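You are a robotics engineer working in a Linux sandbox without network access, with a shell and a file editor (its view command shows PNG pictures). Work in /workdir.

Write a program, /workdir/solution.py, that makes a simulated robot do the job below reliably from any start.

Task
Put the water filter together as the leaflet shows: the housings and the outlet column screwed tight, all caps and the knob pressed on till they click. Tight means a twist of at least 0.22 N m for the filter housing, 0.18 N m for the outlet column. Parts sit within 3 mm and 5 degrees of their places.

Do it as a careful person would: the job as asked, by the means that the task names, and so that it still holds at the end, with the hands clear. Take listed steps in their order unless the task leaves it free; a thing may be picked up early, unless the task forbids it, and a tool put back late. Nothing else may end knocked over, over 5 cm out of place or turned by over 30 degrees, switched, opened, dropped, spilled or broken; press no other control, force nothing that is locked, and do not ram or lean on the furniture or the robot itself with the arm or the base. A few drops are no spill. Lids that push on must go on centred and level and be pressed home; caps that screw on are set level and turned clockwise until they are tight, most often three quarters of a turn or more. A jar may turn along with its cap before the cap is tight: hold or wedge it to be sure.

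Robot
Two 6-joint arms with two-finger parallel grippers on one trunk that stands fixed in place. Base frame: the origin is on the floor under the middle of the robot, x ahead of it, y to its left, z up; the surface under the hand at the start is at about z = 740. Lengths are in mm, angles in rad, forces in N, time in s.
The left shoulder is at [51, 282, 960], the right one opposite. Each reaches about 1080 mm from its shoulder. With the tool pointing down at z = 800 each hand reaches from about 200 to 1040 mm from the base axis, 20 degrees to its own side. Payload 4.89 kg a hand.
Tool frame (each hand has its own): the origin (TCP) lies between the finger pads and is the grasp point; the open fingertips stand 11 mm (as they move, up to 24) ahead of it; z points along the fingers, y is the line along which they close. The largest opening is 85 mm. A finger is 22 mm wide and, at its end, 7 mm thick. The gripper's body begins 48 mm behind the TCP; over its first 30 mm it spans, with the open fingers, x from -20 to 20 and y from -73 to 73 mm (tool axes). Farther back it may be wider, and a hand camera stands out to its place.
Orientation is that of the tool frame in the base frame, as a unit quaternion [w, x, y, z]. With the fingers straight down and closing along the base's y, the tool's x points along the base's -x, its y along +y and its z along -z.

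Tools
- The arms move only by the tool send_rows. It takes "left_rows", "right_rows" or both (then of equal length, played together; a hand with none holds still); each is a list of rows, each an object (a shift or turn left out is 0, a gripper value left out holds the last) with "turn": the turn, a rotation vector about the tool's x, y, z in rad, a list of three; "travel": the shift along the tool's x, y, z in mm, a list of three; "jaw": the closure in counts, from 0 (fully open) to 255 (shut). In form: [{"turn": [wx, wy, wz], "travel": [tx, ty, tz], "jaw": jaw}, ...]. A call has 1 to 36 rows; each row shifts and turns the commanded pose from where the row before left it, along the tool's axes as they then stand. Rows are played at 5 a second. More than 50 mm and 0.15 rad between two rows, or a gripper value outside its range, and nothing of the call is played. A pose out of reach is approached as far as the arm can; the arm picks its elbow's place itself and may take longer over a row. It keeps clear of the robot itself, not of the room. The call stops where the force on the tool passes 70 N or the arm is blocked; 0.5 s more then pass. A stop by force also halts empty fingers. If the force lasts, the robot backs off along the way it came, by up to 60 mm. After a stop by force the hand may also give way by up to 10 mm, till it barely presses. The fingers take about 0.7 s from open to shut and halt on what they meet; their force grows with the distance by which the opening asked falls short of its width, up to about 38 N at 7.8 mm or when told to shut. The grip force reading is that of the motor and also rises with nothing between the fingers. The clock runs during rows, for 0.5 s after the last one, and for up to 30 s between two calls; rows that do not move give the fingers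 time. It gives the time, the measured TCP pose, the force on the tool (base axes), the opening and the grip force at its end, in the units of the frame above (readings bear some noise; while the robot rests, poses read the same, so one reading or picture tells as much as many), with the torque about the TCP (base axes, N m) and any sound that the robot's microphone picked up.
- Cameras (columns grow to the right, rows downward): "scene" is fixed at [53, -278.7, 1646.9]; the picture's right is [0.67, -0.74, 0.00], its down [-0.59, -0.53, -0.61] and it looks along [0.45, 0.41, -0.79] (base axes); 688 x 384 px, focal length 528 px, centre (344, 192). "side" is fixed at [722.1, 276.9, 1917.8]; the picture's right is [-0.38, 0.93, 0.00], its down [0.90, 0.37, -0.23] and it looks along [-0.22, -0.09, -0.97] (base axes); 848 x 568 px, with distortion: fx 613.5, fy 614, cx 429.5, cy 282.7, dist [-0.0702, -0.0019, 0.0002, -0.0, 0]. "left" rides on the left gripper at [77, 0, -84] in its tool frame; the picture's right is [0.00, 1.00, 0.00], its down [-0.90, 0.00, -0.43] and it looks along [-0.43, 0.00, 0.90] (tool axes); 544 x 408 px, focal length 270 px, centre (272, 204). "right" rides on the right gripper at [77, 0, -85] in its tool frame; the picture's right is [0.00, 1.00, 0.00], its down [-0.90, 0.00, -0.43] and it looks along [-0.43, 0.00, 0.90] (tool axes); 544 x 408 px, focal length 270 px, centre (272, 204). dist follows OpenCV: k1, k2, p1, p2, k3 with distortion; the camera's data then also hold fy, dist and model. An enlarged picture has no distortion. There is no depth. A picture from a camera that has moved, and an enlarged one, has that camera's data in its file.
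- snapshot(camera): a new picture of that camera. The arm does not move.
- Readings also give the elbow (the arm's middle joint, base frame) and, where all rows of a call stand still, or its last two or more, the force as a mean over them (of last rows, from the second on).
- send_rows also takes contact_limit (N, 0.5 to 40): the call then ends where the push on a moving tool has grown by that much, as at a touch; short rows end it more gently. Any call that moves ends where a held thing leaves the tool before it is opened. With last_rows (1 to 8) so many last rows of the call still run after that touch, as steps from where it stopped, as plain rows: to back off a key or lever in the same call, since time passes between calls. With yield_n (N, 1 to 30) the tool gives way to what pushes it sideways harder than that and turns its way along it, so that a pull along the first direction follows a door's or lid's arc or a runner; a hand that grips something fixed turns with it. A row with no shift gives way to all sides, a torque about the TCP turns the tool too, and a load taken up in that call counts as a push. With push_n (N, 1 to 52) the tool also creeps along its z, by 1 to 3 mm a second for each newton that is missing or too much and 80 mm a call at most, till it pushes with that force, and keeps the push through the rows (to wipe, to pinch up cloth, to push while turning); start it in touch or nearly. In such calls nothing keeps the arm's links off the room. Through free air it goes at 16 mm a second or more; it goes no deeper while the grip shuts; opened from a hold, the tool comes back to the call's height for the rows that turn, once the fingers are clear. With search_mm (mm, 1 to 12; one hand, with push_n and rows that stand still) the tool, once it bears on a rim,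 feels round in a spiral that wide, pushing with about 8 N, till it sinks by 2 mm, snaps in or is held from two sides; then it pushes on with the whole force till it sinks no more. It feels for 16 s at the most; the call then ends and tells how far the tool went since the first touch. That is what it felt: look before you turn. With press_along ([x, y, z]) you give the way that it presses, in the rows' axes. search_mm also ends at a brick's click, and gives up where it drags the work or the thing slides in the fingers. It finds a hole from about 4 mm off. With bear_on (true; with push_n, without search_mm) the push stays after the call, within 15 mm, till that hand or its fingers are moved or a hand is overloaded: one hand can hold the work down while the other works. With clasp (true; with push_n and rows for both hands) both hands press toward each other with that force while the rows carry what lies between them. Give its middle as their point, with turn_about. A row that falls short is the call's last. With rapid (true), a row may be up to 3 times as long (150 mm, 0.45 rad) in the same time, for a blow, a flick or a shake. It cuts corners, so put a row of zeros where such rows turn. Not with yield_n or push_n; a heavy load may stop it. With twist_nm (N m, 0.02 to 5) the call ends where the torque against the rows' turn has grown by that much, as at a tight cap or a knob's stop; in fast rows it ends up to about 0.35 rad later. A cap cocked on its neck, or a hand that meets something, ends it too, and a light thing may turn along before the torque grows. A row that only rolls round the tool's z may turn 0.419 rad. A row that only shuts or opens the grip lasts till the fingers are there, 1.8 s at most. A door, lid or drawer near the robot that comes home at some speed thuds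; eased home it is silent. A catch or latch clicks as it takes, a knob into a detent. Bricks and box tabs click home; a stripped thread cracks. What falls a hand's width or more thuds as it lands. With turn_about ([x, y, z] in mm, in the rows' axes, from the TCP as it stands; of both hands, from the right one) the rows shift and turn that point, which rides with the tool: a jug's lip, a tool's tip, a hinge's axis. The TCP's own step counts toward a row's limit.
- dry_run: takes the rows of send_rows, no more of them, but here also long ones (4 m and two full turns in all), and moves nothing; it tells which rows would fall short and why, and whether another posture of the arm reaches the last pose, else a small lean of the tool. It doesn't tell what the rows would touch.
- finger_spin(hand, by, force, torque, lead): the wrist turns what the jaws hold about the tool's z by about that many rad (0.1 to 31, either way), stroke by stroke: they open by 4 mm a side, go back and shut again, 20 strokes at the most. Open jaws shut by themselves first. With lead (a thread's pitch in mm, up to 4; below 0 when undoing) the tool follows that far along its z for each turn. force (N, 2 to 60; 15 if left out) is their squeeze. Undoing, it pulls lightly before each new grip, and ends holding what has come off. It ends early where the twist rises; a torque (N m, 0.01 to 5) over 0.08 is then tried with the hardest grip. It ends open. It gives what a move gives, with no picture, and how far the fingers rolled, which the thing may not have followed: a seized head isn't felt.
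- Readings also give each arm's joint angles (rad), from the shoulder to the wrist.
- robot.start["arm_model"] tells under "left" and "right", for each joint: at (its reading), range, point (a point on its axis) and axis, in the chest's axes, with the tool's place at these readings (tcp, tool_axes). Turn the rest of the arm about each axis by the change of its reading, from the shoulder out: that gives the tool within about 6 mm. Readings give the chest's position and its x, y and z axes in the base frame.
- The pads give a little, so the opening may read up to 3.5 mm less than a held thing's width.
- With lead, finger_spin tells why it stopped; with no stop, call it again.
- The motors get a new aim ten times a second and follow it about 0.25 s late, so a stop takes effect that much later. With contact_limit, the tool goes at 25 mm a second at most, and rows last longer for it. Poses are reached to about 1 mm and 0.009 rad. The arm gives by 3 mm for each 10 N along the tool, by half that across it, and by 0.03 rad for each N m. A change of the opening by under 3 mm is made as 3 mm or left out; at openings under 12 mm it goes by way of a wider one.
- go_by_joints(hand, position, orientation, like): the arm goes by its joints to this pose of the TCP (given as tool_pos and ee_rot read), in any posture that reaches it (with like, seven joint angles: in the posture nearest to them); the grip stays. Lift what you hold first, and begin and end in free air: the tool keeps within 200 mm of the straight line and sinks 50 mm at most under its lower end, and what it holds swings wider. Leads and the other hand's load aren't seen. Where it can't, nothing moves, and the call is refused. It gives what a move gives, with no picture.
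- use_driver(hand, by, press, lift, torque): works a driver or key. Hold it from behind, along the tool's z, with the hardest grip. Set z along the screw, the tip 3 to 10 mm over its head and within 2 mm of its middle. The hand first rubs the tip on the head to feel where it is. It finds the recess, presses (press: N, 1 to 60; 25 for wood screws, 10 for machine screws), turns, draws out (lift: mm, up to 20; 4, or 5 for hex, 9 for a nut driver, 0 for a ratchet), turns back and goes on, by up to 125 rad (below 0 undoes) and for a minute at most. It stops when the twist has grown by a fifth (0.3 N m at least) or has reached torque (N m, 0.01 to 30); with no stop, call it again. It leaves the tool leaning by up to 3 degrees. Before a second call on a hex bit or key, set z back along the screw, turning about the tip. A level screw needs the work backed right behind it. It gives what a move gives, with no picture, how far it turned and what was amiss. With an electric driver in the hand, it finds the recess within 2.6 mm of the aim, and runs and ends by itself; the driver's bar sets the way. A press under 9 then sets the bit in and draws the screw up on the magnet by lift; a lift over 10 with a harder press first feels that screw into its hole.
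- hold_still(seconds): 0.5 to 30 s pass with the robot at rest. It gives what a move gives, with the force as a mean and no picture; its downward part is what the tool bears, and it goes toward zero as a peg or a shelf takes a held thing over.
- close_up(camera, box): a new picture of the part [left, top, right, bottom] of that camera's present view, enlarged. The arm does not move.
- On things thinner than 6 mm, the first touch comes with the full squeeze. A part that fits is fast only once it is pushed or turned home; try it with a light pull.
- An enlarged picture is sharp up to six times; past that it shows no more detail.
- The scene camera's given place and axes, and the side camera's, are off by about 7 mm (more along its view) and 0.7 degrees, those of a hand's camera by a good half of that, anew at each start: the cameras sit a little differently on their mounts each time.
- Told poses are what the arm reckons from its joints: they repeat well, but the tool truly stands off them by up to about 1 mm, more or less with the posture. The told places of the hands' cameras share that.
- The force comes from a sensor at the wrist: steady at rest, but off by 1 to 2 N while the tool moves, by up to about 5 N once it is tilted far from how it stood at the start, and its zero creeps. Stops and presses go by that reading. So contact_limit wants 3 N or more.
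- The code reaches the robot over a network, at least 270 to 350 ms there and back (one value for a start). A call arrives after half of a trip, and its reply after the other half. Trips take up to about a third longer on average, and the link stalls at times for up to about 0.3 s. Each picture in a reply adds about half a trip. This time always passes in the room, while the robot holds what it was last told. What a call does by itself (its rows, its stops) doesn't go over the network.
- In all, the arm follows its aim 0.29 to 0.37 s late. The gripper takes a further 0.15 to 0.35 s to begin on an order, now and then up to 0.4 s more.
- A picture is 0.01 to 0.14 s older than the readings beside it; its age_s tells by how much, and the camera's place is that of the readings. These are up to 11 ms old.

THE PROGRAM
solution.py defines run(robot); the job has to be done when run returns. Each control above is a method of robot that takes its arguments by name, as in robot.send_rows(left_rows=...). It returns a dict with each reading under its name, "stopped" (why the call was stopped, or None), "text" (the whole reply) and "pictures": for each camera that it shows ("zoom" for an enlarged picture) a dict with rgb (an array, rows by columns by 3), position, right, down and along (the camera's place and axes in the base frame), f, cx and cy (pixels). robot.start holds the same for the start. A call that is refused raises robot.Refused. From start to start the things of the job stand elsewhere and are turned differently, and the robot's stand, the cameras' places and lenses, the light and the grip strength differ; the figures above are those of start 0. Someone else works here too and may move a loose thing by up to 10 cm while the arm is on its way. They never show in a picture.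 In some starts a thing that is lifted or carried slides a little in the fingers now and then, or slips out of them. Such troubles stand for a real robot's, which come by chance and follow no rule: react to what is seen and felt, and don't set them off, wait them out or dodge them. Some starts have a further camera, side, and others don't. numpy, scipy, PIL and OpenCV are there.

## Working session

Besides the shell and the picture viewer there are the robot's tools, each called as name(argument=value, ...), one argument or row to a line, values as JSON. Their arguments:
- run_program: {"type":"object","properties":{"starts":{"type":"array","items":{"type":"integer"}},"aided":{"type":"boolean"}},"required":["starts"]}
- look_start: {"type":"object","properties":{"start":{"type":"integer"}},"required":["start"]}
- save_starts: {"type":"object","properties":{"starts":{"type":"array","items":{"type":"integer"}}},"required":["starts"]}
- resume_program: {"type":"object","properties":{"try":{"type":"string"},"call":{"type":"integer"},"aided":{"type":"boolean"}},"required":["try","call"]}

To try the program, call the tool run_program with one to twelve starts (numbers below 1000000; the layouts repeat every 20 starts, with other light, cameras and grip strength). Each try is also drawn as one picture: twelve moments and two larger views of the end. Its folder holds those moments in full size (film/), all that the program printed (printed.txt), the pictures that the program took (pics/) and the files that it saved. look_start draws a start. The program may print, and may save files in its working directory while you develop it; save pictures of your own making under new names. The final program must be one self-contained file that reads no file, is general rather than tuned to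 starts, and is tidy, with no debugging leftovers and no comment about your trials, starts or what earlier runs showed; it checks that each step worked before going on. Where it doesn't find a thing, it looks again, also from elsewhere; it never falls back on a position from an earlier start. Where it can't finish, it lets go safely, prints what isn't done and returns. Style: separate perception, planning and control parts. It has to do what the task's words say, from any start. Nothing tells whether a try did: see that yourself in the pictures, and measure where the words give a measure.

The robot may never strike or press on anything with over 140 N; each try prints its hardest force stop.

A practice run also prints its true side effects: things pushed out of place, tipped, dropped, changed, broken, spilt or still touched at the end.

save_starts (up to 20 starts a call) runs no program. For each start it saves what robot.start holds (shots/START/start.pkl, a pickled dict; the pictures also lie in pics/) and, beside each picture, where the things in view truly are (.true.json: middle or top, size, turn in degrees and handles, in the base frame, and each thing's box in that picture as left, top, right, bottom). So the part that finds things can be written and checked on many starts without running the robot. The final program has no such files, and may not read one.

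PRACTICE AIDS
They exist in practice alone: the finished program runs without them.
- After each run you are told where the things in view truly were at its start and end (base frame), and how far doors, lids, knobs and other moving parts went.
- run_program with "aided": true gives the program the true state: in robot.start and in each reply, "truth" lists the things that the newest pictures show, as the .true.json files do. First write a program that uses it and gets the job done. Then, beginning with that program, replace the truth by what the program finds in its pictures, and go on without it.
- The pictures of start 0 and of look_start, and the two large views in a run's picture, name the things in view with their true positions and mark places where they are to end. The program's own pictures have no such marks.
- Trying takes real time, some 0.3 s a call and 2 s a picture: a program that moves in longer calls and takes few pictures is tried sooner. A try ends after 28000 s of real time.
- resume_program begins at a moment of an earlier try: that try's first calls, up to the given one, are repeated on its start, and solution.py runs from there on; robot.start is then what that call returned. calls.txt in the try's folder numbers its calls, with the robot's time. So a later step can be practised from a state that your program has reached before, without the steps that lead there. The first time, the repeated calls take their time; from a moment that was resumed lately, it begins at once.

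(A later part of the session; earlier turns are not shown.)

```bash
cd /workdir && cat src/32_plan.py
```

```text
SURVEY_Z = 1100.0
GRIP_DEPTH = 14.0
RAISE, ROLL = 48.0, 17.0
SWING_OPENING = 46.0
MOST_TILT = 1.0
YAWS = np.arange(24) * math.pi / 12
SMALL_PITCHES = (0.0, 0.2, -0.2, 0.35, -0.35)
STEEP_PITCHES = (0.5, -0.5, 0.65, -0.65, 0.8, -0.8, 0.95, -0.95)
FOLDED_ELBOW = 2.66


class NoWay(Exception):
    """The planner finds no way to do what is asked."""


def tool_rotation(yaw, pitch=0.0):
    return turn(UP * yaw) @ turn((0.0, pitch, 0.0)) @ DOWN


@functools.cache
def hand_skin(opening):
    return skin(hand_model(opening))


def grip_width(kind, hold):
    """What the fingers close on: the part's width or, if they hold it by its ends, its height."""
    return kind.height if abs(hold.axis[1]) > 0.8 else kind.width


def loaded_skin(kind, hold):
    return np.r_[hand_skin(round(grip_width(kind, hold))), skin(placed(kind.model, hold))]


def hold_for(kind, pitch, spin, floors):
    """The pose of a part in the frame of a tool that leans by pitch from the part's downward axis.

    floors are (lean, gap): with the part leaning so, the fingertips stay that far over its lowest point.
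    """
    slant = abs(math.sin(pitch))
    crossing = (1 - slant) * (kind.tips + GRIP_DEPTH) + slant * max(kind.tips, kind.height / 2)
    depth = min(GRIP_DEPTH, (crossing - kind.tips) / math.cos(pitch)) if abs(pitch) < 0.5 else GRIP_DEPTH
    if abs(pitch) > 2.0:
        crossing = kind.height - crossing
    for lean, gap in floors:
        tilt = min(abs(wrap(pitch + lean)), abs(wrap(pitch - lean)), MOST_TILT)
        over_floor = np.interp(lean, (0, math.pi / 2, math.pi), (crossing, kind.radius, kind.height - crossing))
        depth = min(depth, (over_floor - gap - 11 * math.sin(tilt)) / math.cos(tilt))
    rotation = tool_rotation(spin, pitch)
    tcp = UP * crossing + rotation[:, 2] * (depth - tip_reach(kind.width)) + rotation[:, 1] * kind.aside
    return Pose(tcp, rotation).inverse()


def holds_by_ends(kind):
    """The poses of a lying part in the frame of a tool that comes from above and closes on its ends."""
    tcp = np.array([min(GRIP_DEPTH, kind.radius - 5) - tip_reach(kind.height), 0.0, kind.height / 2])
    return [Pose(tcp, np.array([[0.0, 0.0, 1.0], [side, 0.0, 0.0], [0.0, side, 0.0]])).inverse() for side in (1, -1)]


def tools_for(kind, pose, hold):
    """The tool poses, fingers closing about level and not tilted too far, that hold a part so at that pose."""
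    if kind is SPOUT:
        rotations = [pose.R]
    elif abs(pose.axis[2]) > 0.75:
        sense = math.copysign(1.0, pose.axis[2])
        rotations = [turn_onto(UP, sense * pose.axis) @ turn(UP * yaw) @ (np.eye(3) if sense > 0 else DOWN) for yaw in YAWS]
    else:
        rotations = [turn(UP * (yaw_of(pose.axis) + flip)) @ turn((0.0, sign * pose.lean, 0.0)) @ turn(UP * roll)
                     for flip, sign in ((0, 1), (math.pi, -1)) for roll in (0.0, 0.15, -0.15, 0.28, -0.28)]
    tools = [Pose(pose.p, rotation) @ hold.inverse() for rotation in rotations]
    return [tool for tool in tools if -tool.axis[2] >= math.cos(MOST_TILT)]


def along_tool(hold):
    """Whether a held part's axis lies so close to the tool's that the wrist can turn it."""
    return hold.axis[2] < -math.cos(0.04) and flat_distance(hold.p - hold.axis * hold.p[2] / hold.axis[2], (0, 0)) < 3.0


def fingertip_height(tool, kind):
    """How far over the table the lowest point of the fingers is, while they hold such a part."""
    return tool.to_world(hand_skin(round(kind.width)))[:, 2].min() - TABLE_Z


def fingertips_at(point, pitch):
    """The tool poses, leaning by pitch, at which the lowest edge of the shut fingertips is at the point."""
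    edge = Pose(np.array([11.0 * np.sign(pitch), 0, -tip_reach(0.0)]))
    return [Pose(point, tool_rotation(yaw, pitch)) @ edge for yaw in YAWS]


def close_view(part):
    """The middle and the size of a picture that shows a part closely."""
    if part.kind is SPOUT:
        return part.pose.to_world((40.0, 0.0, 20.0)), 150.0
    return part.middle, 1.1 * math.hypot(2 * part.kind.radius, part.kind.height) + 30


def sweep(start, end, extra_turn=0.0, step=45.0, bulge=np.zeros(3)):
    """Poses after start up to end, a row apart; extra_turn about the vertical takes the long way round."""
    swing = wrap(yaw_of(end.R[:, 1]) - yaw_of(start.R[:, 1])) + extra_turn
    rest = turn_of(start.R.T @ turn(-UP * swing) @ end.R)
    length = np.linalg.norm(end.p - start.p) + math.pi * np.linalg.norm(bulge)
    count = math.ceil(max(length / step, (abs(swing) + np.linalg.norm(rest)) / 0.14, 1e-3))
    return [Pose(start.p + share * (end.p - start.p) + math.sin(math.pi * share) * bulge,
                 turn(UP * share * swing) @ start.R @ turn(share * rest)) for share in np.arange(1, count + 1) / count]


def approach_rise(part):
    """How far over its grasp the open hand waits, so that the fingertips clear the part's top."""
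    return max(RAISE, abs(part.pose.axis[2]) * (part.kind.height - part.kind.tips) + 20)


def descent(start, end):
    """Poses straight down to end, closer together at the heights where things stand."""
    between = Pose(at_height(end.p, np.clip(TABLE_Z + TALLEST_THING + 50, end.p[2], start.p[2])), end.R)
    return sweep(start, between) + sweep(between, end, step=16.0)


def hover_rise(step, hold, stack_top):
    """How far over its seat a held part waits, so that the camera sees past it to the guide."""
    camera_height = (hold.inverse() @ CAMERA).p[2]
    needed = step.kind.radius + min(step.guide.radius, 8.0) + 2
    sight = 30.0 if step.kind is SEAL else min(camera_height * needed / (CAMERA.p[0] - needed), 85.0)
    return max(step.entry + sight, stack_top + 22) - step.seat


@dataclass
class Transfer:
    """Taking a part with one hand to its seat or, if staged, to a free spot from where it gets there."""
    hand: str
    part: Part
    hold: Pose
    pick: Pose
    opening: float
    cost: float
    place: Pose = None
    staged: bool = False


@dataclass
class Nudge:
    """Rolling a lying part out of a tight place under the shut fingertips; they reach over its top by overlap."""
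    hand: str
    part: Part
    start: Pose
    way: np.ndarray
    overlap: float


class Planner:
    """Plans for one arm at a time, with the other at its rest. shunned holds what has proved to be blocked."""

    def __init__(self, scene, kinematics):
        self.scene, self.kinematics, self.shunned, self.shunned_spots = scene, kinematics, [], []
        self.rest = {"left": Pose(np.array([330.0, min(520.0, scene.left_wall - 230), SURVEY_Z]), DOWN),
                     "right": Pose(np.array([330.0, -480.0, SURVEY_Z]), DOWN)}
        self.other_arm = {hand: kinematics[other].solids(self.rest[other], 30.0) for hand, other in (HANDS, HANDS[::-1])}

    def clearance(self, hand, poses, body, without=None):
        """For each tool pose the room round the body's points and the arm (below 0 out of reach), and the joints."""
        positions, rotations = np.array([pose.p for pose in poses]), np.array([pose.R for pose in poses])
        joints, easy, links = self.kinematics[hand].solve(positions, rotations)
        room = np.full(len(poses), -50.0)
        if easy.any():
            points = positions[easy, None] + np.einsum("nij,mj->nmi", rotations[easy], body)
            starts, ends = links[easy, :, :1], links[easy, :, 1:]
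            spheres, radii = starts + np.linspace(0, 1, 7)[:, None] * (ends - starts), LINK_RADII[:, None]
            things, ground = self.scene.obstacles(without), self.scene.ground()
            stand, other_arm = self.scene.ROBOT_STAND, self.other_arm[hand]
            over_ground = distance_to(ground, points, 25.0).min(1)
            room[easy] = np.min([
                distance_to(things + stand + other_arm, points, 25.0).min(1),
                np.where(over_ground > 0.2, distance_to(ground, points + UP * 6, 25.0).min(1), -1),
                (distance_to(things + ground + stand[:1], spheres[:, :5], 100.0) - radii[:5]).min((1, 2)) - 6,
                (distance_to(other_arm, spheres, 120.0) - radii).min((1, 2)) - 24,
                distance_to_line(points[:, ::4], starts[:, -1], ends[:, -1]).min(1) - LINK_RADII[-1] - 20], axis=0)
        return room, joints

    def costs(self, hand, tools, rises, opening, without=None):
        """How awkward it is to come straight down to each tool pose; infinite where it cannot be done."""
        poses = [tool.shifted(UP * rise) for tool in tools for rise in rises]
        room, joints = self.clearance(hand, poses, hand_skin(round(opening)), without)
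        room, roll = room.reshape(len(tools), -1).min(1), joints[::len(rises), 5]
        fold = np.maximum(joints[::len(rises), 2] - FOLDED_ELBOW, 0)
        slant = np.abs([tool.R[2, 1] for tool in tools])
        blocked = [sum(whose == hand and flat_distance(pose.p, tool.p) < 30 and angle_between(pose, tool) < 0.4
                       for whose, pose in self.shunned) for tool in tools]
        cost = 0.2 * (10 - np.minimum(room, 10)) + 0.12 * roll ** 2 + 12 * fold + 4 * slant + 5 * np.array(blocked)
        return np.where(room >= 2.0, cost, np.inf)

    def best_pick(self, hand, part, hold):
        """Cost, tool pose and opening of the best way to take a part with this hold."""
        tools, best = tools_for(part.kind, part.pose, hold), (np.inf, None, None)
        for spare, penalty in ((14.0 if part.kind.aside else 20.0, 0.0), (9.0, 0.7)):
            if tools and best[0] > penalty + 0.5:
                opening = grip_width(part.kind, hold) + spare
                costs = penalty + self.costs(hand, tools, (0, 15, 30, approach_rise(part)), opening, part)
                best = min(best, (costs.min(), tools[costs.argmin()], opening), key=lambda option: option[0])
        return best

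    def stack_top(self, step):
        return max(piece.at.p[2] + piece.span[1] for piece in self.scene.assembly(step.x))

    def best_mount(self, hand, step, hold, without):
        """Cost and tool pose of the best way to bring a part with this hold to its seat."""
        seat = seat_pose(self.scene.base, step, step.seat)
        tools, top = tools_for(step.kind, seat, hold), hover_rise(step, hold, self.stack_top(step))
        hides_guide = step.kind is SPOUT and abs(yaw_of(hold.R[:, 0])) < 0.35
        if hides_guide or not tools:
            return np.inf, None
        lowest = step.entry + 4 - fingertip_height(tools[0], step.kind) if step.kind.is_ring else 0.0
        rises = np.linspace(lowest, top, 2 + int((top - lowest) / 25))
        costs = self.costs(hand, tools, rises, step.kind.width + 11, without)
        guide = seat_pose(self.scene.base, step, step.entry).p
        others = [piece for piece in self.scene.things(without) if flat_distance(piece.at.p, guide) > 1]
        for i in np.flatnonzero(np.isfinite(costs)):
            sight = np.linspace(guide, (tools[i] @ CAMERA).p + UP * top, 30)
            costs[i] += 0.25 * (10 - np.clip(distance_to(others, sight).min(), -10, 10))
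        return costs.min(), tools[costs.argmin()]

    @staticmethod
    def holds(part, pitches, put_lean=None):
        on_rail = part.kind.is_ring and abs(part.level - part.kind.rest) < 2
        floors = [(part.pose.lean, -5.0 if on_rail else 1.0)]
        floors += [(put_lean, -1.0)] if put_lean is not None and not part.kind.is_ring else []
        spins = [side + swing for side in (0, math.pi) for swing in (0, -0.5, 0.5)] if part.kind is SPOUT else [0.0]
        return [(pitch, hold_for(part.kind, pitch, spin, floors)) for pitch in pitches for spin in spins]

    def direct(self, step, part, hand_costs):
        """The best transfer that takes a roughly upright part straight to its seat, or None."""
        best = None
        pitches = (0.0,) if step.fixing == "screw" else SMALL_PITCHES
        for hand, (pitch, hold) in itertools.product(HANDS, self.holds(part, pitches) if part.pose.lean < 0.6 else ()):
            cost = hand_costs[hand] + (15 if part.kind.is_ring else 6) * abs(pitch)
            if best is None or cost + 0.5 < best.cost:
                pick_cost, pick, opening = self.best_pick(hand, part, hold)
                mount_cost, place = self.best_mount(hand, step, hold, part) if pick else (np.inf, None)
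                if cost + pick_cost + mount_cost < (best.cost if best else np.inf):
                    best = Transfer(hand, part, hold, pick, opening, cost + pick_cost + mount_cost, place)
        return best

    def hold_tiers(self, part, lean):
        """Lists of (penalty, hold) with which a part can be put down at that lean, the usual ones first."""
        kind, halfway = part.kind, (part.pose.lean + lean) / 2

        def pitched(offsets):
            return [(3 * abs(offset), hold) for offset in offsets for sign in ((1, -1) if halfway > 0.2 else (1,))
                    for _, hold in self.holds(part, (sign * (halfway + offset),), lean)]

        if abs(part.pose.lean - lean) > 0.4:
            yield pitched((0.0, 0.17, -0.17))
            yield pitched((0.35, -0.35))
            return
        yield pitched(SMALL_PITCHES)
        shifts = [(side * 6.0, 0.0, 0.0) for side in (-1, 1)]
        yield [(1 + penalty, hold.shifted(shift)) for penalty, hold in pitched(SMALL_PITCHES[:3]) for shift in shifts]
        if lean and kind.height > 50:
            yield [(1 + penalty, hold.shifted(hold.axis * share * kind.height))
                   for penalty, hold in pitched(SMALL_PITCHES[:3]) for share in (0.22, 0.44)]
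        if lean and kind.height < 75:
            yield [(1.0, hold.shifted(shift)) for hold in holds_by_ends(kind) for shift in [np.zeros(3)] + shifts]
        yield pitched(STEEP_PITCHES)

    def picks(self, part, hand_costs, lean):
        """The ways to take a part so that it can be put down upright (lean 0) or on its side, the best first."""
        picks = []
        for tier in self.hold_tiers(part, lean):
            for hand, (penalty, hold) in itertools.product(HANDS, tier):
                cost, pick, opening = self.best_pick(hand, part, hold)
                if pick:
                    picks.append(Transfer(hand, part, hold, pick, opening, cost + hand_costs[hand] + penalty))
            if any(pick.cost < 2.0 for pick in picks):
                break
        return sorted(picks, key=lambda pick: pick.cost)

    def free_spots(self, kind, near, without):
        """Bare places on the table, the roomy ones close to the given points first."""
        spots = GRID[::14, ::14][within(self.scene.table, 55 + kind.radius)[::14, ::14]]
        solids = self.scene.things(without) + self.scene.ground()[1:]
        solids += [rod(at_height(spot, TABLE_Z), at_height(spot, TABLE_Z + 60), 70.0) for spot in self.shunned_spots]
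        room = np.min([distance_to(solids, spots + UP * height, 120.0) for height in (8, 60)], axis=0) - kind.radius
        detour = sum(np.linalg.norm((spots - point)[:, :2], axis=1) for point in near)
        detour += 5 * np.maximum(70 - room, 0) + 2 * np.maximum(spots[:, 1] - self.scene.left_wall + 260, 0)
        return [spots[i] for i in np.argsort(detour) if room[i] > 22]

    def best_put(self, hand, kind, pose, hold, without):
        """Cost and tool pose of the best way to put a held part down at that pose."""
        tools = tools_for(kind, pose, hold)
        if not tools:
            return np.inf, None
        lowest = max(3.0, 2 - fingertip_height(tools[0], kind)) if kind.is_ring else 3.0
        costs = self.costs(hand, tools, (lowest, 25, RAISE + 20), grip_width(kind, hold) + 16, without)
        return costs.min(), tools[costs.argmin()]

    def staged(self, step, part, hand_costs, lean, spots):
        """The best transfer that puts a part on one of the spots, so that it gets on from there; or None."""
        kind, best = part.kind, None
        picks = self.picks(part, hand_costs, lean)[:6]
        yaws = (0.0, math.pi, math.pi / 2, -math.pi / 2) if lean or kind is SPOUT else (0.0,)
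        for rank, (spot, yaw) in enumerate(itertools.product(spots[:8] + spots[8:120:4], yaws)):
            if not picks or best and best.cost < picks[0].cost + 1.0 + 0.25 * rank / len(yaws):
                break
            there = Part(kind, resting(kind, spot, lean, yaw))
            if distance_to(self.scene.things(part) + self.scene.ground()[1:], skin(there.pieces)).min() < 20:
                continue
            for pick in picks:
                put_cost, place = self.best_put(pick.hand, kind, there.pose, pick.hold, part)
                if put_cost < 3.0:
                    with self.scene.supposing([part], [there]), contextlib.suppress(NoWay):
                        onward = self.picks(there, hand_costs, 0.0) if lean else [self.direct(step, there, hand_costs)]
                        cost = pick.cost + put_cost + (onward[0].cost / 2 if any(onward) else np.inf)
                        if cost < (best.cost if best else np.inf):
                            start, end = (pose.shifted(UP * RAISE) for pose in (pick.pick, place))
                            self.route(pick.hand, self.rest[pick.hand], start, hand_skin(round(pick.opening)), there)
                            self.route(pick.hand, start, end, loaded_skin(kind, pick.hold), there)
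                            best = replace(pick, cost=cost, place=place, staged=True)
                    break
        return best

    def restaged(self, step, part, hand_costs, shun=()):
        """A transfer that stands a part up, or else lays it down, on a free spot away from the given points; or None."""
        spots = self.free_spots(part.kind, (part.middle, seat_pose(self.scene.base, step, 0.0).p), part)
        spots = [spot for spot in spots if all(flat_distance(spot, point) > 170 for point in shun)]
        for lean in [0.0] * (part.pose.lean < 2.2) + [math.pi / 2] * (part.pose.lean > 0.7 and not part.kind.is_ring):
            fresh = [spot for spot in spots if abs(part.pose.lean - lean) > 0.4 or flat_distance(spot, part.middle) > 60]
            if option := self.staged(step, part, hand_costs, lean, fresh):
                return option
        return None

    def onward(self, step, hand_costs):
        """A transfer that brings a part for this step to its seat, or nearer to it; or None."""
        goal = seat_pose(self.scene.base, step, 0.0).p
        parts = sorted(self.scene.loose_for(step), key=lambda part: flat_distance(part.middle, goal))
        options = [option for part in parts if (option := self.direct(step, part, hand_costs))]
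        if options:
            return min(options, key=lambda option: option.cost)
        return next((option for part in parts if (option := self.restaged(step, part, hand_costs))), None)

    def clearing(self, step, hand_costs):
        """A transfer that puts aside a part that stands in this step's way, or None."""
        points = [seat_pose(self.scene.base, step, 0.0).p] + [part.middle for part in self.scene.loose_for(step)]

        def gap(part):
            return min(flat_distance(part.middle, point) for point in points) - part.middle[2] + TABLE_Z

        near = sorted((part for part in self.scene.loose if part.kind is not step.kind and gap(part) < 110), key=gap)
        for count in range(1, len(near) + 1):
            with self.scene.supposing(near[:count], []):
                helps = self.onward(step, hand_costs) or any(map(self.nudge, self.scene.loose_for(step)))
            for part in near[:count][::-1] if helps else ():
                its_step = [other for other in leaflet_steps() if other.kind is part.kind][-1]
                if option := self.restaged(its_step, part, hand_costs, points):
                    return option
        return None

    def nudge(self, part):
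        """A way to roll a lying part to where there is more room round it, or None."""
        solids, body = self.scene.things(part) + self.scene.ground()[1:], skin(part.pieces)
        body = body[body[:, 2] > part.middle[2] - 1]
        ways = [side * heading(yaw_of(part.pose.axis) + math.pi / 2) for side in (-1, 1)]
        way = max(ways, key=lambda way: distance_to(solids, body + way * ROLL).mean())
        if abs(part.pose.axis[2]) > 0.3 or not self.scene.is_on_table(part.middle + way * 80):
            return None
        top = part.middle + UP * (part.kind.radius + tip_reach(0.0))
        for overlap, hand in itertools.product((20.0, 14.0, 9.0, 6.0, 3.5), HANDS):
            tools = [Pose(top + way * (FINGER_WIDTH / 2 - overlap), tool_rotation(yaw_of(way) + flip)) for flip in (0.0, math.pi)]
            costs = sum(self.costs(hand, [tool.shifted(way * along) for tool in tools], (0, 20, RAISE), 0.0, part)
                        for along in (0.0, 14.0 + overlap))
            if np.isfinite(costs.min()):
                return Nudge(hand, part, tools[costs.argmin()], way, overlap)
        return None

    def next_move(self, step, busy_hand):
        """The transfer or nudge that takes this step on."""
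        hand_costs = {hand: 0.0 if hand == busy_hand else 0.4 for hand in HANDS}
        move = self.onward(step, hand_costs) or next(filter(None, map(self.nudge, self.scene.loose_for(step))), None)
        move = move or self.clearing(step, hand_costs)
        if move is None:
            raise NoWay(f"no grasp reaches the {step.kind.name}")
        return move

    def setting_down(self, hand, kind, hold, near):
        """A tool pose that stands a held part, or else lays it or stands it on its top, on a free spot."""
        spots = self.free_spots(kind, (near,), None)
        spots = spots[:40] + spots[40::8]
        for lean, yaw in [(0.0, 0.0)] + [(math.pi / 2, yaw) for yaw in YAWS[:12:3]] + [(math.pi, 0.0)]:
            options = [self.best_put(hand, kind, resting(kind, spot, lean, yaw), hold, None) for spot in spots]
            costs = [cost + 0.04 * rank for rank, (cost, _) in enumerate(options)]
            if np.isfinite(costs).any():
                return options[np.argmin(costs)][1]
        raise NoWay(f"no free spot for the {kind.name}")

    def touch(self, hand, step, tool, side, gap):
        """A pose near the tool's at which the shut fingertips lie on the seated part.

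        That is at its middle or, if the guide stands out there, that gap from the guide toward side.
        """
        top = seat_pose(self.scene.base, step, step.seat + step.kind.height).p
        if step.is_pierced:
            aside = step.guide.radius + gap + FINGER_WIDTH / 2
            options = [[Pose(top + aside * heading(yaw) + UP * tip_reach(0.0), tool_rotation(yaw + flip))
                        for flip in (0.0, math.pi)] for yaw in side + np.array([0.0, 0.4, -0.4, 0.8, -0.8, 1.6, -1.6])]
        else:
            options = [fingertips_at(top, pitch) for pitch in SMALL_PITCHES]
        for tools in options:
            costs = self.costs(hand, tools, (18, 30, RAISE), 0.0)
            costs += 0.2 * np.array([angle_between(option, tool) for option in tools])
            if np.isfinite(costs.min()):
                return tools[costs.argmin()]
        raise NoWay(f"no room to press on the {step.kind.name}")

    def swing(self, hand, seat, askew):
        """The tool poses that take the seated spout's arm between the fingers from that far askew to its bearing; or None."""
        bearings = [seat @ Pose(np.zeros(3), turn(UP * angle)) for angle in np.linspace(askew, 0, 2 + int(abs(askew) / 0.12))]
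        for pitch in SMALL_PITCHES:
            arcs = [[bearing @ Pose(SPOUT_CREST, tool_rotation(flip, pitch)) @ Pose(UP * (8 - tip_reach(SPOUT_ARM)))
                     for bearing in bearings] for flip in (0.0, math.pi)]
            costs = [self.costs(hand, arc, (0, RAISE), SWING_OPENING).sum() for arc in arcs]
            if np.isfinite(min(costs)):
                return arcs[np.argmin(costs)]
        return None

    def viewpoint(self, hand, point):
        """A tool pose from which the camera has a wide view of the table round the point, or None."""
        for back, z in ((0, 1030), (0, 1080), (70, 1030), (70, 1080), (150, 1030), (220, 1030)):
            position = (max(point[0] - back, 290), min(point[1], self.scene.left_wall - 210), z)
            pose = Pose(np.array(position, float), tool_rotation(0.0, 0.12 if back < 100 else 0.0))
            if self.clearance(hand, [pose], hand_skin(85))[0][0] > 15:
                return pose
        return None

    def standpoints(self, hand, point):
        """Up to three tool poses from which the camera sees the point from near by and from different sides."""
        options = []
        for yaw in YAWS[::2]:
            poses = [Pose(at_height(point, z) - back * heading(yaw), tool_rotation(yaw))
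                     for z in point[2] + np.array([170, 220, 280]) for back in (50, 0, 110)]
            room, joints = self.clearance(hand, poses, hand_skin(85))
            eyes = [(pose @ CAMERA).p for pose in poses]
            options += [(pose, eye) for pose, eye, free, fold in zip(poses, eyes, room, joints[:, 2]) if free > 15 and fold < FOLDED_ELBOW
                        and distance_to(self.scene.things(), np.linspace(eye, point, 30)[:-2]).min() > 0][:1]
        groups = itertools.combinations(options, min(len(options), 3))
        group = max(groups, key=lambda group: min((math.dist(a[1], b[1]) for a, b in itertools.combinations(group, 2)), default=0))
        return [pose for pose, _ in group]

    def route(self, hand, start, goal, body, without=None):
        """The legs of a clear path: up as little as will do, across, and down."""
        middle, lowest, best = (start.p + goal.p) / 2, min(start.p[2], goal.p[2]), (-1.0, None)
        inward = min(self.scene.left_wall - 330 - middle[1], 0.0)
        bulges = np.array([(0, 0, 0), (430 - middle[0], inward, 0), (600 - middle[0], inward, 0)])
        for height, bulge in itertools.product(np.arange(lowest, max(lowest + 1, 1170), 25.0), bulges):
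            above = [Pose(at_height(pose.p, max(height, pose.p[2])), pose.R) for pose in (start, goal)]
            for extra_turn in (0.0, 2 * math.pi, -2 * math.pi):
                across = sweep(*above, extra_turn, bulge=bulge)
                legs = [sweep(start, above[0]), across, descent(above[1], goal)]
                poses = [start] + [pose for leg in legs for pose in leg]
                joints, easy, _ = self.kinematics[hand].solve(np.array([pose.p for pose in poses]),
                                                              np.array([pose.R for pose in poses]))
                if easy[2:].all() and np.abs(np.diff(joints, axis=0)).max() < 1.0:
                    dense = [pose for a, b in zip([above[0]] + across, across) for pose in sweep(a, b, step=20.0)]
                    room = self.clearance(hand, dense, body, without)[0].min()
                    up, down = (self.clearance(hand, [end] + sweep(end, top, step=20.0), body, without)[0]
                                for end, top in zip((start, goal), above))
                    if up.min() >= min(up[0] - 1.0, 1.0) and down.min() >= 1.0 and room > best[0] + 2:
                        best = room, legs
                    break
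            if best[0] >= 18.0:
                break
        if best[1] is None:
            raise NoWay("no clear path")
        return best[1]
```

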